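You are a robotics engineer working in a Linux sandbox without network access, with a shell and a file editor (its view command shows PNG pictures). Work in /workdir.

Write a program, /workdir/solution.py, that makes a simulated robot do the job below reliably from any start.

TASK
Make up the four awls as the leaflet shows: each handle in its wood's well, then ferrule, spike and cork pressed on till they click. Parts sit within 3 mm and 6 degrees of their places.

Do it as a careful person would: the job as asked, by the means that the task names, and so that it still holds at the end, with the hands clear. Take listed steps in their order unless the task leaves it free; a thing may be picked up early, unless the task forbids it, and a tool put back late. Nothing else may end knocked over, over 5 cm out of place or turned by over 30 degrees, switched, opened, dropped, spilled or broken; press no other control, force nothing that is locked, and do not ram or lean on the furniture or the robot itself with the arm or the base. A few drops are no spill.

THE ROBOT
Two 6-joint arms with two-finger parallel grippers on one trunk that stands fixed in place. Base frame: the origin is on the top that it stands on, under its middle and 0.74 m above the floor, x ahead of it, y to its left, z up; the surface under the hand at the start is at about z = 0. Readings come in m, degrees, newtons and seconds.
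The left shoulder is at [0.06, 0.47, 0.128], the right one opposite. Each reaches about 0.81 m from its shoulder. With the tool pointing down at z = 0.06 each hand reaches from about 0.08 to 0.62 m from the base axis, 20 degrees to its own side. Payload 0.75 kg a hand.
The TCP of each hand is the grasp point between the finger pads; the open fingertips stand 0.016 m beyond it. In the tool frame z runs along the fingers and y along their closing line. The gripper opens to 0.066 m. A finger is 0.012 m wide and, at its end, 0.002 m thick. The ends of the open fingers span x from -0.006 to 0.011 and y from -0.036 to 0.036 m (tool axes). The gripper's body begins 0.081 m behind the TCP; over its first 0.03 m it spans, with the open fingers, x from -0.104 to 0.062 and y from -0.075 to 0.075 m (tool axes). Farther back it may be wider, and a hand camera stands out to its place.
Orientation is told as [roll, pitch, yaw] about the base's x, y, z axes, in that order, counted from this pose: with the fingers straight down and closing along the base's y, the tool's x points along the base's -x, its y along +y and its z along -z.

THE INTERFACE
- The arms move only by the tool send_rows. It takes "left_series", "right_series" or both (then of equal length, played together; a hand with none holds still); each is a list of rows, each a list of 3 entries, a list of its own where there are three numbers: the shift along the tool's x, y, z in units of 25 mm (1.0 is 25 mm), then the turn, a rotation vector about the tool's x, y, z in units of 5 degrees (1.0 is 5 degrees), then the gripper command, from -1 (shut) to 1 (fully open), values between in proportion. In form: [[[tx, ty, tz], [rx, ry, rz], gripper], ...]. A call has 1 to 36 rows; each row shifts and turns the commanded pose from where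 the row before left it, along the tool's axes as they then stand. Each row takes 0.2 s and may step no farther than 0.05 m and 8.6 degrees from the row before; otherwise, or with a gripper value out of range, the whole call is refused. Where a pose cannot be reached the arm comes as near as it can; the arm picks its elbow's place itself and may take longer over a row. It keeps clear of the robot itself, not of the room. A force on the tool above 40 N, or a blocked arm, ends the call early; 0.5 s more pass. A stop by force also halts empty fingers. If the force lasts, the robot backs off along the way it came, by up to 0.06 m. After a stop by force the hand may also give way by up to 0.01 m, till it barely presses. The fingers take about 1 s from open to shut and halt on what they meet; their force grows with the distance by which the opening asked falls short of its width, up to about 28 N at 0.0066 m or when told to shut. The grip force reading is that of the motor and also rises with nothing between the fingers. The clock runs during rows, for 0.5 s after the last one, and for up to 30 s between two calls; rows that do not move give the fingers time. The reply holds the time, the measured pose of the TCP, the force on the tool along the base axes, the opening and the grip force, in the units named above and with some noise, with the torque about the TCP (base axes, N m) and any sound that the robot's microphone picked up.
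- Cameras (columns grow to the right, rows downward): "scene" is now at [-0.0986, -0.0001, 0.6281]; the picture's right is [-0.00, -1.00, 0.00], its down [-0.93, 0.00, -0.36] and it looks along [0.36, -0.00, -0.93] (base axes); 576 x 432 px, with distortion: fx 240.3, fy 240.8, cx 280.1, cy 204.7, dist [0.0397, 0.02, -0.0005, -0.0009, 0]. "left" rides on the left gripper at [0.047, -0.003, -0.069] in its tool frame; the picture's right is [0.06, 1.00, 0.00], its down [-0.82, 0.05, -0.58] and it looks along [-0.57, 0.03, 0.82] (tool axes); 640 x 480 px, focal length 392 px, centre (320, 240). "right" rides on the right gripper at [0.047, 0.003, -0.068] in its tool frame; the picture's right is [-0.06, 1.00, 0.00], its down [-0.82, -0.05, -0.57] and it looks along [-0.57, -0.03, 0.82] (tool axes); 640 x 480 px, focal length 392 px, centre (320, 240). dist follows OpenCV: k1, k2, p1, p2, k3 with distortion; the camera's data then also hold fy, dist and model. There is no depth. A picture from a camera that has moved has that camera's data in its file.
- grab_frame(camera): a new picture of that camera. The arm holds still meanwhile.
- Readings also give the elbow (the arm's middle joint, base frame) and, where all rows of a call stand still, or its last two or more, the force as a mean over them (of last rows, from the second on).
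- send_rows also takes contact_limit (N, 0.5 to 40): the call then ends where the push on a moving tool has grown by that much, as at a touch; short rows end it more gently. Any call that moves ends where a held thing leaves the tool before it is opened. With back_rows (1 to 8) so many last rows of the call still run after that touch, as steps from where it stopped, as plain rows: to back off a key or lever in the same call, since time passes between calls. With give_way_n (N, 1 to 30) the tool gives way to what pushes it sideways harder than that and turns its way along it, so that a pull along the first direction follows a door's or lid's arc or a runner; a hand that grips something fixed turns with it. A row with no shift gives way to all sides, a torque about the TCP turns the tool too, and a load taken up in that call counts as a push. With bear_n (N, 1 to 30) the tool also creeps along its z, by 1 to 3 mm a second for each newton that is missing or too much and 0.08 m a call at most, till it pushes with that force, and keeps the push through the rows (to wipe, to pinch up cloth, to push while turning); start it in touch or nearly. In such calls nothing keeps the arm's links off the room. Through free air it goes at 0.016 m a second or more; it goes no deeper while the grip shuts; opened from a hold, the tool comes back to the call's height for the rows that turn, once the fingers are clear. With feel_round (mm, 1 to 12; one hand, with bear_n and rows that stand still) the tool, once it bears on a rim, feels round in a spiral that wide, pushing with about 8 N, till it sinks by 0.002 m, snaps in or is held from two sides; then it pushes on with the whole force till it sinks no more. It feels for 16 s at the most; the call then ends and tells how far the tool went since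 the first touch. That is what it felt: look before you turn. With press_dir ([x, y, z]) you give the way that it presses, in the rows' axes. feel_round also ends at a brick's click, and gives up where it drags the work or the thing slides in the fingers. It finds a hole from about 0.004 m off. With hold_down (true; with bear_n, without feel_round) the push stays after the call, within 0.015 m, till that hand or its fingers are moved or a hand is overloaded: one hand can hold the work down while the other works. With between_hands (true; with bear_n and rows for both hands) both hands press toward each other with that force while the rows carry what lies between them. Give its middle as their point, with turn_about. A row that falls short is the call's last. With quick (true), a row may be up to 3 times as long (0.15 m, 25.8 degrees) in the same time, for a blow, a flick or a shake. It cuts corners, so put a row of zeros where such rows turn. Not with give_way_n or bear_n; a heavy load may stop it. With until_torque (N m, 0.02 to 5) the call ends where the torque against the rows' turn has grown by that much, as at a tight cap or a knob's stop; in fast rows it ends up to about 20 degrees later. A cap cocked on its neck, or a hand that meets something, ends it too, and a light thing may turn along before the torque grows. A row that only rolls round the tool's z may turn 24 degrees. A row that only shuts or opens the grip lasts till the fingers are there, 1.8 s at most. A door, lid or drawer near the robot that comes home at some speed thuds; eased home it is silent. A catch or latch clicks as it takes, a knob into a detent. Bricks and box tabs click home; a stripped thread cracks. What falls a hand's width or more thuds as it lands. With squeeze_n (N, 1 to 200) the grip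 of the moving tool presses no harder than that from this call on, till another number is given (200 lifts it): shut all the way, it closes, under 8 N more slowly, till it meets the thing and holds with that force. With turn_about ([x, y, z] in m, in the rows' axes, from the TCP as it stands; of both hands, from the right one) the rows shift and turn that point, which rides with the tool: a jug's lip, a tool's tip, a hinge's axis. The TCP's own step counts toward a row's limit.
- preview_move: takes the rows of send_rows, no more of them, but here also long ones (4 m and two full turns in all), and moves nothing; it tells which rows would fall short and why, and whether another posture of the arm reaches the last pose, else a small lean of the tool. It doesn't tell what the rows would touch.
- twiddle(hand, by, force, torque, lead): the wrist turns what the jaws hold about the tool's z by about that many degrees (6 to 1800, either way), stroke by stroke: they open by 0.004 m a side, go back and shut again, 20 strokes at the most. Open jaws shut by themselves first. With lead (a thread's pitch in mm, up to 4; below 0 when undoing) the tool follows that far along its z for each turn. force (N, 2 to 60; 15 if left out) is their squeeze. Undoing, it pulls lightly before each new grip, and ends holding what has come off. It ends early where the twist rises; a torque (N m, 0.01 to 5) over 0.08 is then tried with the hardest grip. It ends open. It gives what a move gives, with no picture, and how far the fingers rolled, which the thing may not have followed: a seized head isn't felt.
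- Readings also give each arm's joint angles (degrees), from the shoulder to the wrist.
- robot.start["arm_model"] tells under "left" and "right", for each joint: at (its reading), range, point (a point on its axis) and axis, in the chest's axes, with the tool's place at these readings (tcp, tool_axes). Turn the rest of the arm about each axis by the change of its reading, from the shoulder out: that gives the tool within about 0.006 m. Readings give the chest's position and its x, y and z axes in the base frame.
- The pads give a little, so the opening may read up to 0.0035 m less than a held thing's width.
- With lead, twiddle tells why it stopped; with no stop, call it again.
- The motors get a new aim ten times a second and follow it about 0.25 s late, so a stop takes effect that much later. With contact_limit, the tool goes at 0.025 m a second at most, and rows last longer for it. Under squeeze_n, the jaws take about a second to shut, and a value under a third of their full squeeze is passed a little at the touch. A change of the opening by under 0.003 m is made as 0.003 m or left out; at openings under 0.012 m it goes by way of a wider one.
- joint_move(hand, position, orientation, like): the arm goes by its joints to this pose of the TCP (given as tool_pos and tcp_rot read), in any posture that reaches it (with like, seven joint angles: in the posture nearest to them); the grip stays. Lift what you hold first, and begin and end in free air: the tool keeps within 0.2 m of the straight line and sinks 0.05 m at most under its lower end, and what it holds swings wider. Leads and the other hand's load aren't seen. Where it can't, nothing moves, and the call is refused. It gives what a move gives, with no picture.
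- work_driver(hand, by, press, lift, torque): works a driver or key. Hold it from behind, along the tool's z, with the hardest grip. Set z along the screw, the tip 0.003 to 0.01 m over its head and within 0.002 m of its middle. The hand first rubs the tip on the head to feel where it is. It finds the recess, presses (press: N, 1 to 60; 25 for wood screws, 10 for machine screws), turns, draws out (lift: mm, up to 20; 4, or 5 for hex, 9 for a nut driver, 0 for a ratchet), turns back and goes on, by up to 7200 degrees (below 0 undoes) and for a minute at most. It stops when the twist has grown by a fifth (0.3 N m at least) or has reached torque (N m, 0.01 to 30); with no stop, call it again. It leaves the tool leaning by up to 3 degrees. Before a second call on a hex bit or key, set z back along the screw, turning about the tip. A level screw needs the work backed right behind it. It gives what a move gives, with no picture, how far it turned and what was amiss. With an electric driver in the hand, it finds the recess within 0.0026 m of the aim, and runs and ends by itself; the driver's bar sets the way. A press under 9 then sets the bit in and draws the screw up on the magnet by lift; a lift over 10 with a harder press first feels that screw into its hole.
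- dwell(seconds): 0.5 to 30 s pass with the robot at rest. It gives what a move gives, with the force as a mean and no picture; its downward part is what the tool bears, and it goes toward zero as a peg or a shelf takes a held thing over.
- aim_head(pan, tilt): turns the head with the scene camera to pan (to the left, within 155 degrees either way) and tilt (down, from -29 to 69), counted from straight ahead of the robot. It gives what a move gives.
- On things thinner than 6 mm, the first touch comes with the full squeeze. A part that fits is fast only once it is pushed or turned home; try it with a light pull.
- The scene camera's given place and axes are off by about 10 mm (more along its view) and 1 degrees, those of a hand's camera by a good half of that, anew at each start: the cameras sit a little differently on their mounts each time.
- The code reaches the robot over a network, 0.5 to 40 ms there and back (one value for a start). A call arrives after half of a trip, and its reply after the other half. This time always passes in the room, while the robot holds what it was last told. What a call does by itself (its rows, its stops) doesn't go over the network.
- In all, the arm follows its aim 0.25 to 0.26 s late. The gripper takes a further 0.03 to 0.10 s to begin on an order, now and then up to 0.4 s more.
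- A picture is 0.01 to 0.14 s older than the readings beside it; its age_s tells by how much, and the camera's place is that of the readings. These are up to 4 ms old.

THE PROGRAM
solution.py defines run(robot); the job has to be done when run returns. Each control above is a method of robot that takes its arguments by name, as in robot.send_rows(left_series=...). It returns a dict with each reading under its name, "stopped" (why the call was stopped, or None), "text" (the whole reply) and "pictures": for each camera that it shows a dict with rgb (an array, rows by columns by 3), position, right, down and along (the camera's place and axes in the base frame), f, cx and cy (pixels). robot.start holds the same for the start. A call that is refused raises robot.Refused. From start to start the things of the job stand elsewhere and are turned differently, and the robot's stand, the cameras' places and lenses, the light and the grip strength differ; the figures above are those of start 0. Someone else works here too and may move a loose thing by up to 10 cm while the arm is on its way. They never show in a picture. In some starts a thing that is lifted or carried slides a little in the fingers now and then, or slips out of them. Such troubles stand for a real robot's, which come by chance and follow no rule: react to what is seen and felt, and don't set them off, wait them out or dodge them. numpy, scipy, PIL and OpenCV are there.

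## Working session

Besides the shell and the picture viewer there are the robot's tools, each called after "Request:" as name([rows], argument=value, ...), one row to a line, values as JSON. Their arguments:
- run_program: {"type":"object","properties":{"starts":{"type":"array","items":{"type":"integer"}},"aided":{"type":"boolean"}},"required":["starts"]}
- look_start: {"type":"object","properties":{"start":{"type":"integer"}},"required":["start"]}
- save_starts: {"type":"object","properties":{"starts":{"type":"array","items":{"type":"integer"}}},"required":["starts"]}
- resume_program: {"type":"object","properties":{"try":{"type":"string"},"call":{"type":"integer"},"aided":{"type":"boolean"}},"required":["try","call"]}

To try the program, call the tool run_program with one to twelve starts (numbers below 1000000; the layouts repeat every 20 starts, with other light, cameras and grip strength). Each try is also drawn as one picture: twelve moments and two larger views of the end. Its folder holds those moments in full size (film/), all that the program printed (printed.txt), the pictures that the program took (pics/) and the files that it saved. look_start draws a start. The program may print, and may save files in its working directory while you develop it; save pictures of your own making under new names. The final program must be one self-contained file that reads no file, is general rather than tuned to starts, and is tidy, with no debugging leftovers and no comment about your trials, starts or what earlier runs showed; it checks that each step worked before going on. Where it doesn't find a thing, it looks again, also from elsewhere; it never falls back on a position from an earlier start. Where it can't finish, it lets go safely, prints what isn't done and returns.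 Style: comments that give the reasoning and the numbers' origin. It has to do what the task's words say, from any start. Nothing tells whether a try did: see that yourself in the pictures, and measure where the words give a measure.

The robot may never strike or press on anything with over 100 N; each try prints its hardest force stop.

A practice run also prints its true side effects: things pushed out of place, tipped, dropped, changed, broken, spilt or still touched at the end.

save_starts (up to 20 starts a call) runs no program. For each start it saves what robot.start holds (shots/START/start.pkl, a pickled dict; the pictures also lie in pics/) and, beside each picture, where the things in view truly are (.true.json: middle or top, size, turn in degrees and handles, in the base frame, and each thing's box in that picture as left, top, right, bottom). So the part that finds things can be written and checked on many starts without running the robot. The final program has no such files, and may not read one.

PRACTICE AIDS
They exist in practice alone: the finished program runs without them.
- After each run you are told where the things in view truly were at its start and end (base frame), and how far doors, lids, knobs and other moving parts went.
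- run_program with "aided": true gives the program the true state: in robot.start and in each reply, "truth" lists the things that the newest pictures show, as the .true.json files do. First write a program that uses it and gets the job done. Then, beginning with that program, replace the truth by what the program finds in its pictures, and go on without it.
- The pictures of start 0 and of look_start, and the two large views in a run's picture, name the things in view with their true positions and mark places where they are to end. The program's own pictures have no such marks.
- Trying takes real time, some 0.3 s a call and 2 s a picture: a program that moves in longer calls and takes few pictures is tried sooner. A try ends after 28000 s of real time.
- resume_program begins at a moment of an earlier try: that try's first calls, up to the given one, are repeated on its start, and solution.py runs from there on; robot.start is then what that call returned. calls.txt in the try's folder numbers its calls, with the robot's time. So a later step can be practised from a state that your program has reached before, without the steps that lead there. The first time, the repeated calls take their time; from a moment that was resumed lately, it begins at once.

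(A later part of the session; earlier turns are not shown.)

```bash
cd /workdir && cat src/g_bench.py
```

```text
# ---------------------------------------------------------------- what is on the table

def grid(*axes):
    return np.stack(np.meshgrid(*axes, indexing="ij"), -1).reshape(-1, len(axes))


class Bench:
    """What is known of the table, and the looking that keeps it up to date."""

    def __init__(self, robot):
        self.robot, self.calibration, self.parts = robot, Calibration(), []
        self.arms = [Arm(robot, side, self.calibration) for side in ("left", "right")]
        self.rack = self.calibration.rack
        self.leaflet, self.labels = Body(LEAFLET, np.eye(4), self.rack), Body(LABELS, np.eye(4), self.rack)
        self.room = Room(self.arms, [], self.parts)
        self.woods = []  # as the wells' labels name them
        self.last_place = {}  # for each kind, where one was last missed
        self.missed = set()  # the kinds of which one has gone missing, and may have fallen
        # The block and what stands in it, for as long as its place is not known.
        self.block = Part(HOLDER, np.eye(4))
        self.stock = [self.block] + [Part(SPIKES, pose(hole), self.block) for hole in BLOCK_HOLES]

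    def of_kind(self, kind):
        return [part for part in self.parts if part.kind is kind]

    def loose(self):
        """The parts that stand or lie on the table."""
        return [part for part in self.parts if part.parent is None and part is not self.block]

    def wanting(self, kind):
        """The awls whose next part is of this kind."""
        return [handle for handle in self.of_kind(HANDLES)
                if handle.seated and sum(part.clicked for part in self.riders(handle)) == STEPS.index(kind) - 1]

    def vacancies(self, kind):
        """A part for each empty place in the rack, the awls and the block that one of this kind can sit in."""
        known = self.of_kind(kind)
        if kind is HANDLES:
            return [Part(kind, self.socket(wood), self.rack, wood) for wood in self.woods if all(part.wood != wood for part in known)]
        places = [Part(kind, pose(UP * kind.home), handle) for handle in self.wanting(kind)]
        if kind is SPIKES:
            places += [Part(kind, pose(hole), block) for block in self.of_kind(HOLDER) for hole in BLOCK_HOLES]
        return [place for place in places if all(length(place.middle - part.middle) > 0.015 for part in known)]

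    def riders(self, body):
        """The parts that are this body or ride on it."""
        return [part for part in self.parts if part.rides_on(body)]

    def company(self, base):
        """The awl that a part is put on, with all that is on it: the fingers have to come close to those."""
        return self.riders(base) if getattr(base, "kind", None) is HANDLES else []

    def blockers(self, arm):
        return [arm.hand] + self.room.fixtures + self.parts

    def socket(self, wood):
        """The pose, on the rack, of a handle that stands in this wood's well."""
        return pose(WELLS[self.woods.index(wood)] - UP * HANDLES.entry)

    def forget(self, part):
        self.last_place[part.kind] = part.middle
        note('forget', part.kind.name, part.middle / MM)  #D
        if part is self.block:
            self.stock = self.riders(part)
        self.missed.add(part.kind)
        for rider in self.riders(part):
            self.parts.remove(rider)

    # ---- getting to know the robot and the rack

    def draw_back(self):
        """Straight back toward the shoulders is safe whatever stands ahead."""
        for arm in self.arms:
            arm.slide(arm.chain.shoulder + 0.24 * heading(arm.q[0]) + 0.15 * UP - arm.hand.T[:3, 3], step=0.03)
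            arm.get_in_step()

    def prepare(self):
        """Finds the rack and the leaflet, calibrates the arms and reads the labels."""
        for arm in self.arms:
            self.room.park(arm)
        for pan, tilt in ((0, 60), (0, 68), (15, 55), (-15, 55), (0, 45)):
            self.robot.aim_head(pan=pan, tilt=tilt)
            shot = self.robot.grab_frame(camera="scene")["pictures"]["scene"]
            found = find_rack(Picture(shot, Body(None, camera_pose(shot))))
            if found:
                break
        else:
            raise Setback("the rack and the leaflet were not found")
        self.calibration.place_rack(found[0])
        self.leaflet.T = found[1]
        self.room.fixtures = [self.rack, self.leaflet, Body(WALLS, pose(found[1][:3, 3] * [1, 0, 1]), self.rack)]
        likeness = sum(self.calibrate(arm) for arm in self.arms)
        orders = sorted((likeness[range(4), order].sum(), order) for order in permutations(range(4)))
        if orders[-1][0] - orders[-2][0] < 0.5:
            raise Setback("the labels could not be read")
        self.woods = [list(WOODS)[k] for k in orders[-1][1]]
        self.calibration.fix_rack()
        note('woods', self.woods, 'rack', self.calibration.x[24:] * [1e3, 1e3, 1e3, 57.3], 'leaflet', self.leaflet.T[:3, 3] / MM)  #D

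    def calibrate(self, arm):
        """Finds the fingers in the hand's camera, then views the rack from postures as unlike each other
        as can be. Returns what the labels look like in those views."""
        for azimuth, lean in ((0, 0), (-30, -20), (-60, 0), (20, -20)):
            self.room.travel(arm, pose(arm.chain.shoulder + [0.2, 0, 0.14], attitude(arm.outward * azimuth * DEG, lean * DEG)))
            if arm.find_fingers(arm.picture()):
                break
        else:
            raise Setback("the fingers were not found in the hand's picture")
        azimuth, lean, distance, along = grid(np.arange(-110, 31, 14), np.arange(-30, 41, 10), (0.22, 0.26, 0.3, 0.34), (0, 0.05, 0.1)).T
        R = attitude(arm.outward * azimuth * DEG, lean * DEG)
        sight = R @ unit(arm.camera.T[:3, 2] - 0.25 * arm.camera.T[:3, 1])  # passes clear of the fingertips
        target = apply(self.rack.T, np.outer(arm.outward * along, [0, 1, 0]) - [0.01, 0, 0])
        T = pose(target - sight * distance[:, None] - R @ arm.camera.T[:3, 3], R)
        q = arm.solve(T)
        usable = (arm.spare(q).min(1) > 3 * DEG) & (T[:, 2, 3] > 0.16) & (sight[:, 2] < -0.5)
        usable[usable] = self.room.clearance(arm, q[usable], arm.WIDEST, landing=True) > 0.05
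        novelty, likeness, seen = np.minimum(1, 1.2 - np.abs(lean) / 60), np.zeros((4, 4)), 0
        for _ in range(14):
            k = np.where(usable, novelty - 3 * distance - along, -np.inf).argmax()
            novelty = np.minimum(novelty if seen else 1, length(q - q[k]))
            usable[k] = False
            self.room.travel(arm, T[k])
            picture = arm.picture()
            before = arm.hand.T  #D
            if self.calibration.update(arm, picture, [arm.hand]):
                likeness += read_labels(picture, self.rack, [arm.hand])
                seen += 1
            note('cal', arm.side, seen, azimuth[k], lean[k], distance[k], twist_to(before, arm.hand.T) * TW)  #D
            if seen == 7:
                break
        if seen < 3:
            raise Setback("the rack was not found in the hand's pictures")
        return likeness

    # ---- looking

    def look(self, arm):
        """A picture from where the hand is. The first in a posture that shows the rack corrects the hand's pose."""
        picture = arm.picture()
        if not arm.corrected:
            before = arm.hand.T  #D
            self.calibration.update(arm, picture, self.blockers(arm))
            note('look', arm.side, arm.corrected, twist_to(before, arm.hand.T) * TW)  #D
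        return picture

    def refit(self, body, picture, arm, expected, doubt, slack=0.0, reaches=(6, 4, 3, 2, 2), least=25):
        """Fits a body together with the parts that ride on it, if need be after sliding it by up to slack. A poor fit
        leaves it where it was. Returns the share of the outline that was found, or None if too little is in view."""
        kept, blockers = body.T, self.blockers(arm)
        views = [(picture, part) for part in [body] + [part for part in self.parts if part.parent is body]]

        def attempt():
            qualities, covariance = fit(views, [(body, expected, doubt)], blockers, reaches)
            count, found, close = np.sum([q.count * np.array([1, q.share, q.closeness]) for q in qualities], axis=0)
            return Quality(found / max(count, 1), count, close / max(count, 1)), body.T, covariance

        quality, T, covariance = attempt()
        if slack and quality.share < 0.9 and quality.count > 2 * least:
            body.T = kept
            lead = max((part for _, part in views), key=lambda part: len(picture.outline(part, blockers)[0]))
            found = picture.search(lead, blockers, slack * picture.f / length(lead.middle - picture.eye), blur=2)[1]
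            body.world = shifted(body.world, (found - lead.world)[:3, 3])
            again = attempt()
            note('  slid', body.kind.name, quality.share, again[0].share)  #D
            if again[0].closeness > quality.closeness + 0.05:
                quality, T, covariance = again
        good = quality.count >= least and quality.share > 0.5
        body.T, body.covariance = (T, covariance) if good else (kept, np.linalg.inv(doubt))
        return quality.share if quality.count >= least else None

    def notice(self, arm, picture, keen):
        """Brings the loose things up to date with a picture."""
        self.refit(self.leaflet, picture, arm, self.leaflet.world, spread([3, 4, 0.01], [0.01, 0.01, 0.5]), 0, (12, 6, 3, 2), 40)
        # A block that is out of place is left to be found anew.
        shown = [block for block in self.of_kind(HOLDER) if (self.see_block(arm, picture, block) or 1) > 0.82]
        # A part that has gone missing is sought in any pose, until all of its kind sit in something again.
        astray = [kind for kind in self.missed if keen and kind is not HOLDER and sum(bool(part.parent) for part in self.of_kind(kind)) < 4]
        for kind in astray:
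            self.see_vacancies(arm, picture, kind)
        known = [arm.hand] + self.room.fixtures + [part for part in self.parts if part.parent or part in shown]
        props = props_among(known) if any(kind.long for kind in astray) else []
        backdrop = Backdrop(picture, known + [self.labels], self.room.robot_balls(arm), props)
        for part in [part for part in self.parts if part not in known]:
            seen, stands_out, _ = backdrop.within(part)
            if seen > 0.5 and stands_out < 0.25 and backdrop.in_range(part.middle, picture.eye):
                self.forget(part)
        options = [(HOLDER, False, 0)]
        for kind in (HANDLES, CORKS, FERRULES):
            options += [(kind, False, 0)] + keen * [(kind, True, 0 if kind in astray else 0.25)]
        for part in backdrop.discover(options + (SPIKES in astray) * [(SPIKES, True, 0)], known):
            self.enter(part)
            if part.kind is HOLDER:
                self.see_block(arm, picture, self.block)

    def see_vacancies(self, arm, picture, kind):
        """A part that has slipped from the fingers may have dropped into the place that it came from, or was going to."""
        for part in self.vacancies(kind):
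            if len(self.of_kind(kind)) < 4 and length(part.middle - picture.eye) < 0.3:
                share = self.refit(part, picture, arm, part.world, spread([1, 1, 2], 1), 4 * MM, least=40) or 0
                note('vacancy', kind.name, part.middle / MM, share)  #D
                if share > 0.8:
                    part.seated = part.parent is not self.block
                    self.parts.append(part)

    def enter(self, new):
        """Adds a thing that was seen, or takes it for a known one. A nearer view counts for more."""
        if new.kind is HOLDER:  # it looks the same either way round
            self.block.T = new.T @ pose(R=about(Z, np.pi * (self.block.T[:3, 0] @ new.T[:3, 0] < 0)))
            self.parts += self.stock
            self.stock = []
            for part in self.loose():  # a corner of it can pass for a cork
                if BLOCK.solids[0].distance(apply(inverse(new.T), part.middle)) < 4 * MM:
                    self.parts.remove(part)
            note('block', new.middle / MM, azimuth_of(self.block.T[:3, 0]) / DEG, np.r_[new.dbg[0], new.dbg[1], new.dbg[3]])  #D
            return
        for old in self.loose():
            apart = length(old.middle - new.middle)
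            same = old.kind is new.kind and old.wood == new.wood and (old.wood or apart < 0.014)
            if same or (apart < 0.014 and new.range > old.range):
                if same and (new.range < old.range + 0.08 or apart > 0.014):
                    old.T, old.range = new.T, new.range
                return
            if apart < 0.014:
                self.forget(old)
        self.parts.append(new)
        note('new', new.kind.name, new.wood, new.middle / MM, new.slope / DEG, np.r_[new.dbg[0], new.dbg[1], new.dbg[3]])  #D

    def see_block(self, arm, picture, block):
        """The block stands on the table, so any height that the fit gives it is the hand's error in this posture."""
        block.settle(picture.eye, [])
        scale = picture.f * MM / length(block.middle - picture.eye)  # pixels per mm
        return self.refit(block, picture, arm, block.T, spread([3, 3, 1], [0.2, 0.2, 2]), 0.04, (max(6, 4 * scale), 6, 4, 3, 2, 2), 20)

    def see_awl(self, arm, picture, handle):
        """A handle stands upright on its flat foot, with about a millimetre of play in its well. Its pose also takes up
        the hand's error, which is larger where the rack has not been seen. The pictures from one posture add up."""
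        if handle in arm.sighted:
            doubt = np.linalg.inv(handle.covariance + np.linalg.inv(spread([0.3, 0.3, 0.15], 0.06)))
        else:
            handle.T = self.socket(handle.wood)
            for part in self.riders(handle):
                if part.clicked:
                    part.T = pose(UP * part.kind.home)
            doubt = spread([0.8, 0.8, 0.3], 0.2) if arm.corrected else spread([1.5, 1.5, 1], 0.35)
        arm.sighted.add(handle)
        share = self.refit(handle, picture, arm, handle.world, doubt, 4 * MM, (5, 4, 3, 2, 2), 12)
        if share is None:
            return None
        if share < 0.75:
            share = self.see_wedged(arm, picture, handle, share)
        known, handle.wedged = handle.wedged, share < 0.3 or angle_between(handle.world[:3, 2], UP) > 3 * DEG
        if handle.wedged and not known:
            raise Setback("an awl did not stand upright")
        return share

    def see_wedged(self, arm, picture, handle, upright_share):
        """Pushed aside at its top, an awl can stick at 5 to 8 degrees between the walls of its well. Tries whether that fits far better."""
        kept, socket, pivot = (handle.T, handle.covariance), self.rack.T @ self.socket(handle.wood), 14 * MM * UP
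        guesses = [socket @ pose(pivot + 1.3 * MM * UP, turn(tilt * heading(azimuth))) @ pose(-pivot)
                   for tilt, azimuth in np.radians(grid((4, 7), np.arange(0, 360, 24)))]
        reach = 2.5 * MM * picture.f / length(handle.middle - picture.eye)
        handle.world = picture.search(handle, self.blockers(arm), reach, guesses, blur=2)[1]
        share = self.refit(handle, picture, arm, shifted(socket, 1.3 * MM * UP), spread(1, 5, pivot=pivot), least=40) or 0
        note('wedged?', upright_share, share, handle.T[:3, 3] / MM, handle.T[:2, 2] / DEG)  #D
        if share > max(0.6, upright_share + 0.12):
            return share
        handle.T, handle.covariance = kept
        return upright_share

    def see_base(self, arm, picture, base):
        return self.see_block(arm, picture, base) if base.kind is HOLDER else self.see_awl(arm, picture, base)

    def see(self, arm, part, far):
        """Looks at a part that the hand is coming for, and from afar also at what is around it."""
        picture = self.look(arm)
        if far:
            self.notice(arm, picture, keen=True)
        if part not in self.parts:
            raise Setback(f"the {part.kind.name} was gone")
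        if part.parent is None:
            blockers = self.blockers(arm)
            if far:
                part.T = picture.search(part, blockers, 6 * MM * picture.f / length(part.middle - picture.eye))[1]
            share, part.range = part.fit_on_table(picture, blockers).share, 0.2
        elif part.kind is HANDLES:
            share = self.see_awl(arm, picture, part)
        else:
            base = self.see_base(arm, picture, part.parent)
            share = self.refit(part, picture, arm, part.world, spread([0.4, 0.4, 0.3], 0.7), 4 * MM)
            note('base', base, 'part', share, (part.T[:3, 3]) / MM, part.T[:2, 2] / DEG)  #D
            if not far and share is not None:  # it was there a moment ago
                share = max(share, base or 0)
        note('see', part.kind.name, share)  #D
        part.doubts = part.doubts + 1 if share is not None and share < 0.5 else 0
        # A part that sits in something hardly gets away, so it takes more views to give it up.
        if part.doubts > (2 if part.parent else 0):
            self.forget(part)
        if part.doubts:
            raise Setback(f"the {part.kind.name} was not seen")

    def see_held(self, arm, picture):
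        """Fits the part between the fingers. It can only shift between the pads and turn about their closing line.
        Each fit starts from the hold, lest errors add up; a part that has left it is sought further down and turned."""
        part, axes = arm.held, arm.hand.T[:3, :3]
        pad, part.T = apply(arm.hand.T, PAD), part.hold
        held = part.world
        doubt = spread([0.7, 0.4, 0.9], [0.6, 0.7, 0.6], axes, pad - held[:3, 3])
        share = self.refit(part, picture, arm, held, doubt, 2.5 * MM, (7 if part.kind is SPIKES else 4, 4, 3, 2, 2))
        if share is not None and (share < 0.7 or length(part.world[:3, 3] - held[:3, 3]) > 2.5 * MM):
            first, part.T = part.T, part.hold
            # A spike tilted toward the camera looks just like one that has slid, so there the tilt is taken on trust.
            swing = (0.8 if part.kind is SPIKES else 4) * DEG
            guesses = [pose(pad - UP * sunk * MM, turn(axes[:, 1] * swing * k)) @ pose(-pad) @ held for sunk in range(-3, 13, 3) for k in range(-4, 5)]
            part.world = picture.search(part, self.blockers(arm), 12, guesses, blur=2)[1]
            slides = np.array([np.r_[5 * MM * UP, 0, 0, 0], swing * np.r_[np.cross(axes[:, 1], held[:3, 3] - pad), axes[:, 1]]])
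            again = self.refit(part, picture, arm, held, np.linalg.inv(np.linalg.inv(doubt) + slides.T @ slides)) or 0
            note('held searched', share, again)  #D
            if again > (share - 0.05 if share >= 0.7 else share + 0.1):
                part.hold, share = part.T, again
            else:
                part.T = first
        note('held', share, twist_to(held, part.world) * TW)  #D
        return share

    def search(self, enough, near=None, most=45):
        """Takes one view after another, each showing most of what has been seen least, until enough()."""
        if enough():
            return True
        cells = np.pad(grid(np.arange(-0.06, 0.63, 0.015), np.arange(-0.48, 0.54, 0.015)), ((0, 0), (0, 1)), constant_values=0.008)
        weights = np.exp(-(length(cells - self.rack.T[:3, 3]) / 0.45) ** 2)
        if near is not None:
            weights = 0.05 * weights + np.exp(-(length((cells - near)[:, :2]) / 0.12) ** 2)
        views = [view for arm in self.arms for view in self.views(arm, cells)]
        shows = np.array([seen for _, _, seen in views], float)
        for count in range(most):
            effort = np.array([np.abs(arm.solve(T) - arm.q).max() for arm, T, _ in views])
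            k = (shows @ weights / (2.5 + effort)).argmax()
            arm, T, seen = views[k]
            weights[seen] *= 0.04
            shows[k] = 0
            arm.set_opening(arm.WIDEST, wait=False)
            self.room.travel(arm, T)
            self.notice(arm, self.look(arm), keen=near is not None or count >= 10)
            if enough():
                return True
        return False

    def views(self, arm, cells):
        """Poses from which a hand can look down on the table, and the cells that each shows."""
        radius, bearing, swing, lean = grid((0.2, 0.3, 0.4, 0.5), np.arange(-72, 5, 15), np.arange(-120, 121, 40), (-25, 0)).T
        bearing = arm.outward * bearing * DEG
        T = pose(arm.chain.shoulder * [1, 1, 0] + radius[:, None] * heading(bearing) + 0.22 * UP, attitude(bearing + swing * DEG, lean * DEG))
        T = T[arm.spare(arm.solve(T)).min(1) > 0]
        T = T[self.room.clearance(arm, arm.solve(T), arm.WIDEST, landing=True) > 0.04]
        fingers, bases = finger_shape(0.05), self.room.robot_balls(arm, False)
        for hand in T:
            camera = hand @ arm.camera.T
            local = apply(inverse(camera), cells)
            seen = (np.abs(local[:, :2]) < local[:, 2:] * [0.72, 0.52]).all(1) & Backdrop.in_range(cells, camera[:3, 3])
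            seen &= (length(cells[:, None] - bases[:, :3]) > bases[:, 3]).all(1)
            # Against a wall of its own colour a cork does not show: the table has to be what lies behind it.
            behind = camera[:3, 3] + (cells + 0.015 * UP - camera[:3, 3]) * camera[2, 3] / (camera[2, 3] - 0.023)
            for body, places in product([Body(fingers, hand)] + self.room.solids, (cells, behind)):
                seen[seen] = ~body.hides(camera[:3, 3], places[seen])
            yield arm, hand, seen
```

```bash
cd /workdir && cat src/h_plan.py && cat devhook.py
```

```text
# ---------------------------------------------------------------- planning grips

# The point of the pads that meets a part's axis: 4 mm from the tips, which then clear the table
# when they take a lying cork.
PAD, TIP = np.array([[3, 0, 12], [3, 0, 16.4]]) * MM
SLANTS = np.radians(np.arange(-150, 151, 5))  # of the fingers against a part's axis
SPINS = pose(R=about(Z, np.radians(np.arange(0, 360, 10))))  # of the hand round that axis
HOVER = 5 * MM  # a part is lined up this far above where it enters
SOFT_LIMITS = np.radians([4, 12, 12, 12, 12, 12])  # joints are better kept this far inside their limits
RELAY = 3.5  # the cost of setting a part down and taking it again

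# Which arm takes a part, and at what pose; ways lists the stops that may follow, each with what it leaves to pay.
Plan = namedtuple("Plan", "part arm T ways")


class Stop(Body):
    """A place for a part: its pose there, in the frame of what it then sits in, and whether it is to stay."""

    def __init__(self, kind, T, parent=None, final=False, wood=None, spins=SPINS):
        super().__init__(kind.shape, T, parent)
        self.depth = kind.entry - kind.home if parent else 0
        self.final, self.wood, self.spins = final, wood, spins

    @property
    def mouth(self):
        """Where the part's foot enters."""
        return apply(self.world, UP * self.depth)


def holds(station, slants=SLANTS, point=PAD):
    """Tool poses, in a part's frame, that put a point of the tool on its axis."""
    R = attitude(0, slants)
    return pose(station * UP - (R @ np.asarray(point)[..., None])[..., 0], R)


def grips(kind):
    """The holds by which a part can be carried. Fingers that come from a handle's foot would shut on its collar."""
    return holds(kind.station, SLANTS[np.abs(SLANTS) < (97 if kind is HANDLES else 180) * DEG])


def off_ground(T, opening, part):
    """Tool poses, raised where need be for the fingertips (10 by 2 mm) to clear what a part rests on."""
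    lowest = apply(T, TIP)[..., 2] - np.abs(T[..., 2, :2]) @ [5 * MM, opening / 2 + 2 * MM]
    return shifted(T, np.maximum(0, part.shape.lowest(part.world) + 0.8 * MM - lowest)[..., None] * UP)


def way_back(T):
    """The empty hand comes and goes midway between straight up and the camera's line of sight, so
    that the place stays in view."""
    return unit(UP + T[..., :3, :3] @ [0.57, 0, -0.82])


def way_in(T):
    """From where a held part comes to hover over its place; it stays short of the next awl."""
    return 0.045 * UP + 0.025 * unit(T[..., :3, :3] @ [0.57, 0, -0.82]) * [1, 1, 0]


class Planner:
    """Chooses arm, grip and way for a part. Most parts go straight to their awl. Where no arm reaches
    both places, or a lying part points the wrong way, it is set down in between and taken again."""

    def __init__(self, bench):
        self.bench, self.room, self.arms = bench, bench.room, bench.arms
        self.failed = []  # arm and tool pose of each attempt that has not worked

    def rate(self, arm, kind, stop, hold, opening, skip):
        """For each hold: the cost of the best tool pose that gives it at the stop, and that pose. The closing line
        stays within 11 degrees of level. Leaning more than some 60 degrees, the wrist cannot line a part up."""
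        T = off_ground(stop.world @ stop.spins @ hold[:, None], opening, stop)
        lean, roll = np.arctan2(-T[..., 2, 0], -T[..., 2, 2]), np.abs(T[..., 2, 1])
        cost = (lean / ((35 if stop.parent else 55) * DEG)) ** 2 + (roll / 0.2) ** 2
        cost[(roll > 0.2) | (lean < -62 * DEG) | (lean > 66 * DEG)] = np.inf
        cost[cost < np.inf] += self.rate_poses(arm, kind, stop, T[cost < np.inf], opening, skip)
        return cost.min(1), T[np.arange(len(hold)), cost.argmin(1)]

    def rate_poses(self, arm, kind, stop, T, opening, skip):
        """What counts against tool poses and the ways to them: joints near their limits, little room, a hidden stop,
        and likeness to an attempt that has failed."""
        rise = (stop.depth + HOVER) * UP
        way = np.stack([T] + [shifted(T, d) for d in (0.03 * way_back(T), 0.09 * way_back(T), rise, rise + way_in(T))])
        q = arm.solve(way)
        spare = arm.spare(q).min(0)
        cost = 1.5 * (np.maximum(0, 1 - spare / SOFT_LIMITS) ** 2).sum(-1) + 0.2 * (q[0, :, 5] / 2) ** 2
        usable = (spare.min(-1) > 0) & (np.ptp(q, axis=0).max(-1) < 45 * DEG)
        gap = np.where(usable, 1.0, 0)
        for angles in q:
            usable = gap > 1 * MM
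            if not usable.any():
                return np.inf
            gap[usable] = np.minimum(gap[usable], self.room.clearance(arm, angles[usable], opening, skip, landing=True))
        eyes = apply(way[1:3, usable].reshape(-1, 4, 4), arm.camera.T[:3, 3])
        target = apply(stop.world, kind.middle if stop.parent is None else UP * max(stop.depth + 2 * MM, kind.middle[2]))
        for body in self.room.fixtures + self.bench.parts:
            if body not in skip and length(body.world[:3, 3] - target) < 0.25:
                cost[usable] += body.hides(target, eyes).reshape(2, -1).sum(0)
        for used, before in self.failed:
            alike = (used is arm) * np.exp(-2 * ((T - before)[:, :3, :3] ** 2).sum((1, 2)))
            cost += (length((T - before)[:, :3, 3]) < 0.025) * (0.4 + 1.5 * alike)
        return cost + np.where(gap > 1 * MM, 3 * np.maximum(0, 1 - gap / 0.016) ** 2, np.inf)

    def rate_stop(self, arm, part, stop, hold):
        return self.rate(arm, part.kind, stop, hold, part.kind.opening, self.bench.company(stop.parent) + [part])

    def elbow_room(self, part, spots):
        """How far spots on the table are from the robot, the furniture and the other parts."""
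        balls = np.vstack([self.room.robot_balls(None, False)] + [other.balls(other.world) for other in self.bench.parts if other is not part])
        gaps = [(length(spots[..., None, :2] - balls[:, :2]) - balls[:, 3]).min(-1)]
        for body in self.room.solids:
            gaps += [solid.distance(apply(inverse(body.world), spots * [1, 1, 0] + 0.01 * UP)) for solid in body.shape.solids]
        return np.min(gaps, axis=0)

    def resting(self, part):
        """The stop at which a part is now. Close to a wall it is taken 3 mm off its middle; shutting draws it away."""
        if part.parent:
            return Stop(part.kind, part.T, part.parent)
        shifts = np.vstack([np.zeros(3), 3 * MM * heading(np.radians(np.arange(0, 360, 30)))])
        return Stop(part.kind, shifted(part.T, shifts[np.minimum(self.elbow_room(part, part.middle + shifts), 0.018).argmax()]))

    def relays(self, part, goals):
        """Where a part may be set down on its way: on free table, or a spike in another handle or the block."""
        kind, stops = part.kind, []
        lying = kind is CORKS or part.slope < 75 * DEG  # a fallen part may have to be turned before it can be set up
        if kind is SPIKES:
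            stops = [Stop(kind, place.T, place.parent) for place in self.bench.vacancies(kind) if all(place.parent is not goal.parent for goal in goals)]
        spots = np.pad(grid(np.arange(0.1, 0.5, 0.0125), np.arange(-0.35, 0.4, 0.0125)), ((0, 0), (0, 1)))
        free = self.elbow_room(part, spots) - lying * (kind.shape.height / 2 - 0.012)
        # Roomy spots near the middle, where both arms reach, come first; each further one keeps its distance.
        cost = length(spots - [0.24, 0, 0]) + 3 * np.maximum(0, 0.06 - free) + 9 * (free < 0.035)
        for count in range(18 if lying else 8):
            spot = spots[cost.argmin()]
            cost += 9 * (length(spots - spot) < 0.04 + 0.004 * count)
            if count < 8 and kind is not SPIKES:
                stops.append(Stop(kind, pose(spot), spins=SPINS[::2]))
            if lying:
                stops += [Stop(kind, kind.on_side(spot, a), spins=SPINS[::18]) for a in np.radians(np.arange(15 * (count % 2), 360, 30))]
        return stops

    def prospects(self, parts, others, ends):
        """Shortest ways from where the parts are, through other stops. ends tells, by goal and stop, what it costs to be left
        there. Returns what is then still to pay by goal and stop, and by part, goal, arm and hold; and the tool poses."""
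        stops = [(part, self.resting(part)) for part in parts] + [(parts[0], stop) for stop in others]
        rated = [[self.rate_stop(arm, part, stop, grips(part.kind)) for arm in self.arms] for part, stop in stops]
        costs, poses = (np.array([[entry[k] for entry in both] for both in rated]) for k in (0, 1))
        remains, count = ends, len(parts)
        for _ in range(3):
            in_hand = (costs + remains[..., None, None])[:, count:].min(1, initial=np.inf)
            remains = np.minimum(ends, RELAY + (costs + in_hand[:, None]).min((2, 3)))
        return remains, costs[:count, None] + in_hand, poses[:count]

    def choose_grip(self, parts, goals, early):
        """Pairs like parts with goals so that all of them cost least, and returns the plan for the cheapest pair; it has no
        arm if none is within reach. Early means that the spikes, which will be in the way, have yet to go on: then there
        is a plan only for a part that had better be moved before."""
        unsuited = np.where([[goal.wood == part.wood for goal in goals] for part in parts], 0, np.inf)
        now = future = list(self.bench.parts)
        if early:
            future = [part for part in now if part.kind is not SPIKES]
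            future += [Part(kind, pose(UP * kind.home), goal.parent) for goal in goals for kind in (SPIKES, CORKS)]
        for relayed in (False, True):
            stops = (self.relays(parts[0], goals) if relayed else []) + goals
            self.bench.parts[:] = future
            remains, totals, poses = self.prospects(parts, stops, np.where(np.eye(len(parts + stops))[-len(goals):], 0, np.inf))
            self.bench.parts[:] = now
            if early and relayed:
                stops, later = stops[:-len(goals)], remains[:, :-len(goals)]
                remains, totals, poses = self.prospects(parts, stops, later - (np.arange(later.shape[1]) < len(parts)))
            costs = remains[:, :len(parts)].T + unsuited
            pairs = list(zip(*linear_sum_assignment(np.minimum(costs, 100))))
            if max(costs[pair] for pair in pairs) < 2 * RELAY + 2:
                break
        note('costs', np.minimum(costs - RELAY, 99).ravel(), len(stops))  #D
        if early:
            pairs = [(p, g) for p, g in pairs if relayed and (costs[p, g] == np.inf or costs[p, g] < later[g, p] - 1.01)]
            if not pairs:
                return None
        p, g = min(pairs, key=lambda pair: totals[pair].min() + unsuited[pair])
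        a, h = np.unravel_index(totals[p, g].argmin(), totals.shape[2:])
        note('plan', parts[p].kind.name, parts[p].middle / MM, self.arms[a].side, '%.2f' % totals[p, g].min(), 5 * (h - len(grips(parts[p].kind)) // 2), 'to', goals[g].world[:2, 3] / MM)  #D
        if costs[p, g] == np.inf:
            return Plan(parts[p], None, None, [])
        return Plan(parts[p], self.arms[a], poses[p, a, h], list(zip(remains[g, len(parts):], stops)))

    def choose_stop(self, arm, ways):
        """Where the held part goes next, as it really sits in the fingers, and the tool's pose there. If none of the
        planned ways will do, it is set down at any relay."""
        part, best = arm.held, (np.inf,)
        hold = inverse(part.T)
        hold = pose(R=about(Z, np.pi / 2 - azimuth_of(hold[:3, 1]))) @ hold  # so that one spin is exactly level
        for remains, stop in sorted(ways + [(10 * RELAY, stop) for stop in self.relays(part, [])], key=lambda way: way[0]):
            if remains < best[0] and not getattr(stop.parent, "wedged", False):
                [cost], [T] = self.rate_stop(arm, part, stop, hold[None])
                if cost + remains < best[0]:
                    best = cost + remains, stop, T
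        if best[0] == np.inf:
            raise Setback("there was no place within reach for the " + part.kind.name)
        note('stop', best[1].final, best[1].world[:3, 3] / MM, best[1].world[:3, 2], '%.2f' % best[0], 'q', arm.solve(best[2]) / DEG)  #D
        return best[1:]

    def choose_pinch(self, part):
        """The arm and tool pose for gripping a part that stays where it is."""
        rated = [(arm, *self.rate_stop(arm, part, self.resting(part), grips(part.kind))) for arm in self.arms]
        arm, costs, T = min(rated, key=lambda entry: entry[1].min())
        if costs.min() == np.inf:
            raise Setback(f"the {part.kind.name} was out of reach")
        return arm, T[costs.argmin()]

    def choose_drag(self, part):
        """A part that cannot be taken is pinched where it can be, and drawn along the table to where it can be taken. A short
        one is pinched any way round, and may then point anywhere. Returns the arm, its pose and opening, and the shift."""
        kind, rest = part.kind, self.resting(part).T
        opening = 2 * kind.shape.radius + 0.021  # a cork measures 12 mm more across its corners
        middle, azimuth, balls = apply(rest, kind.middle), azimuth_of(rest[:3, 2]), part.balls(rest)
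        frames, turns = pose(middle) @ SPINS, np.radians([0, 45, 90, 135])
        if kind.long and not part.on_end:
            frames = [pose(apply(rest, k * kind.shape.height * UP), about(Z, azimuth + a)) for k, a in grid((0.25, 0.5, 0.75), (0, np.pi))]
            turns = [0]
        pinches = []
        for arm, frame in product(self.arms, frames):
            costs, T = self.rate(arm, kind, Stop(kind, rest, spins=(inverse(rest) @ frame)[None]), holds(0), opening, [part])
            pinches += [(costs[k], arm, T[k]) for k in costs.argsort()[:3] if costs[k] < np.inf]
        pinches.sort(key=lambda pinch: pinch[0])
        best = (np.inf,)
        for distance, bearing in grid((0.02, 0.04, 0.07, 0.1), np.radians(np.arange(0, 360, 30))):
            path = np.linspace(0, 1, 9)[:, None] * distance * heading(bearing)
            gaps = (self.elbow_room(part, balls[:, :3] + path[:, None]) - balls[:, 3]).min(1)
            if gaps[-1] < 5 * MM or gaps.min() < min(gaps[0], 5 * MM) - 0.5 * MM:
                continue
            lying = [Stop(kind, kind.on_side(middle + path[-1], azimuth + a)) for a in turns]
            after = 2 * np.mean([min(5, *(self.rate_stop(arm, part, stop, grips(kind))[0].min() for arm in self.arms)) for stop in lying])
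            for cost, arm, T in pinches:
                if cost + after + 10 * distance >= best[0]:
                    break
                q = arm.solve(shifted(T, path[2:]))
                if arm.spare(q).min() > 0 and self.room.clearance(arm, q, opening, [part], landing=True).min() > 3 * MM:
                    best = cost + after + 10 * distance, arm, T, opening, path[-1]
        if best[0] == np.inf:
            raise Setback(f"the {kind.name} was out of reach")
        note('drag', best[1].side, best[0], best[2][:3, 2], best[4] / MM)  #D
        return best[1:]

    def choose_press(self, part):
        """The arm, tool pose, point of the tool and opening for pressing a part home. The pads alone would
        slip: so the fingertips bear on a ferrule's rim (astride the tenon) or on a cork's top, and a
        spike is pinched where it tapers."""
        kind, slants = part.kind, SLANTS[np.abs(SLANTS) < 60 * DEG]
        point = np.outer(4 * np.tanh(slants / (3 * DEG)), [MM, 0, 0]) + TIP  # the tips' lower edge
        station, opening = kind.shape.height + 1 * MM, 13.2 * MM if kind is FERRULES else 4 * MM
        if kind is SPIKES:
            point, station, opening = np.tile(PAD, (len(slants), 1)), 83 * MM, kind.opening
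        stop, options = Stop(kind, pose(UP * kind.home), part.parent), []
        stop.depth = 0
        for arm in self.arms:
            cost, T = self.rate(arm, kind, stop, holds(station, slants, point), opening, self.bench.company(part.parent))
            cost += 0.3 * np.abs(arm.solve(T) - arm.q).max(1)
            options.append((cost.min(), arm, T[cost.argmin()], point[cost.argmin()], opening))
            note('press plan', arm.side, cost.min(), slants[cost.argmin()] / DEG)  #D
        best = min(options, key=lambda option: option[0])
        if best[0] == np.inf:
            raise Setback(f"the {kind.name} could not be reached for pressing")
        return best[1:]


# ======== development only ========
import pickle, time, sys, os, traceback, io, base64
np.set_printoptions(precision=1, suppress=True, linewidth=190, floatmode='fixed')
TW = np.array([1e3, 1e3, 1e3, 57.3, 57.3, 57.3])
DEV = {}
def note(*a):
    r = DEV.get('robot')
    print('[%d]' % r.n if r else '', *[('%.2f' % x if isinstance(x, (float, np.floating)) else x) for x in a], flush=True)
def draw(pic, bodies, blockers, gain=None):
    im = np.clip(pic.rgb[:, :, ::-1] * (gain or min(2.5, 215 / np.percentile(pic.rgb, 95))), 0, 255).astype('u1')
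    for b in bodies:
        col = (0, 0, 255) if isinstance(b, Part) and b.kind is HANDLES else (255, 0, 255) if isinstance(b, Part) else (0, 255, 0)
        px = np.round(pic.outline(b, blockers)[1]).astype(int); im[px[:, 1], px[:, 0]] = col
    return im[::-1, ::-1].copy()
def _names(): return {k: v for k, v in globals().items() if isinstance(v, (type, Kind, Turned, Compound)) and k[0] != '_' and k[0].isupper() and k != 'Rotation'}
def freeze(o):
    ids = {id(v): k for k, v in _names().items()}
    class P(pickle.Pickler):
        def persistent_id(self, x): return 'robot' if isinstance(x, Logged) else ids.get(id(x))
    f = io.BytesIO(); P(f).dump(o); return f.getvalue()
def thaw(data, robot):
    class U(pickle.Unpickler):
        def persistent_load(self, k): return robot if k == 'robot' else globals()[k]
    return U(io.BytesIO(data)).load()
class Abort(BaseException): pass
class Logged:
    """Logs every call; replays a log when there is no real robot."""
    def __init__(self, robot, replay=None, n=0):
        self.real, self.replay, self.n = robot, replay, n
        self.log = {}; self.start = self.last = robot.start if robot else replay[n][2]; self.Refused = getattr(robot, 'Refused', KeyError); self.spent = 0
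        self.log[n] = ('start', {}, {k: v for k, v in self.start.items()}); self.checks = {}; self.truth = []; self.pending = None; self.job = None; self.stop_at = None; DEV['robot'] = self
    def flush(self):
        if self.pending and self.job and self.real:
            n, arm, pic = self.pending; b = self.job.bench
            cv2.imwrite('o%04d.png' % n, draw(pic, [arm.hand, b.rack] + b.parts, b.blockers(arm)), [cv2.IMWRITE_PNG_COMPRESSION, 1])
            for t in self.truth if self.checks else []:
                k = [k for k in STEPS if k.name in t['name']]; key = (t['name'], *np.round(t['centre'], 2))
                if k and key not in DEV.setdefault('odd', []) and min([length(p.middle - t['centre']) for p in b.of_kind(k[0])], default=1) > 0.022:
                    DEV['odd'].append(key); note('TRUTH unmodelled', t['name'], np.array(t['centre']) * 1e3, t['tilt'])
        self.pending = None
    def check(self):
        self.checks[self.n] = freeze(self.job)
    def __getattr__(self, name):
        def call(**kw):
            self.flush(); n = self.n + 1
            if self.real is None:
                if n not in self.replay or self.replay[n][0] != name or n == self.stop_at: raise Abort(n, name)
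                rep = self.replay[n][2]
                for s in rep.get('pictures', {}).values():
                    if isinstance(s['rgb'], bytes): s['rgb'] = cv2.imdecode(np.frombuffer(s['rgb'], 'u1'), 1)
            else:
                t = time.time()
                try: rep = getattr(self.real, name)(**kw)
                except self.Refused as e:
                    note('REFUSED', name, e); raise
                self.spent += time.time() - t
                small = dict(rep); small['pictures'] = {k: dict(s, rgb=cv2.imencode('.png', s['rgb'])[1].tobytes()) for k, s in (rep.get('pictures') or {}).items()} if name == 'grab_frame' else {}
                self.log[n] = (name, kw, small)
            self.n = n
            if name != 'grab_frame': self.last = rep
            elif rep.get('truth'): self.truth = rep['truth']
            if rep.get('stopped') or rep.get('heard'): note('!!', rep.get('stopped'), rep.get('heard'))
            return rep
        return call
_picture, _advance, _recover = Arm.picture, Job.advance, Job.recover
def _pic(self):
    p = _picture(self); self.robot.pending = (self.robot.n, self, p); DEV['pic'] = p; DEV['arm'] = self; return p
def _adv(self, kind, early=False):
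    self.robot.check(); return _advance(self, kind, early)
def _rec(self):
    DEV['setbacks'] = DEV.get('setbacks', 0) + 1
    if DEV['setbacks'] > DEV.get('most', 8): raise Abort('too many setbacks')
    return _recover(self)
Arm.picture, Job.advance, Job.recover = _pic, _adv, _rec
def dev_run(robot, body, state=None, n=0):
    robot = Logged(robot, n=n); t0 = time.time(); c0 = time.process_time()
    job = robot.job = thaw(state, robot) if state else Job(robot)
    try: body(job)
    except (Exception, Abort): traceback.print_exc(file=sys.stdout)
    finally:
        robot.flush(); robot.check(); pickle.dump(robot.checks, open('checks.pkl', 'wb')); pickle.dump(robot.log, open('log.pkl', 'wb'))
        print('spent %.0f of %.0f s, cpu %.0f, calls %d, t %.0f' % (robot.spent, time.time() - t0, time.process_time() - c0, robot.n, robot.last['t'])); print(' ' * 2700)
```

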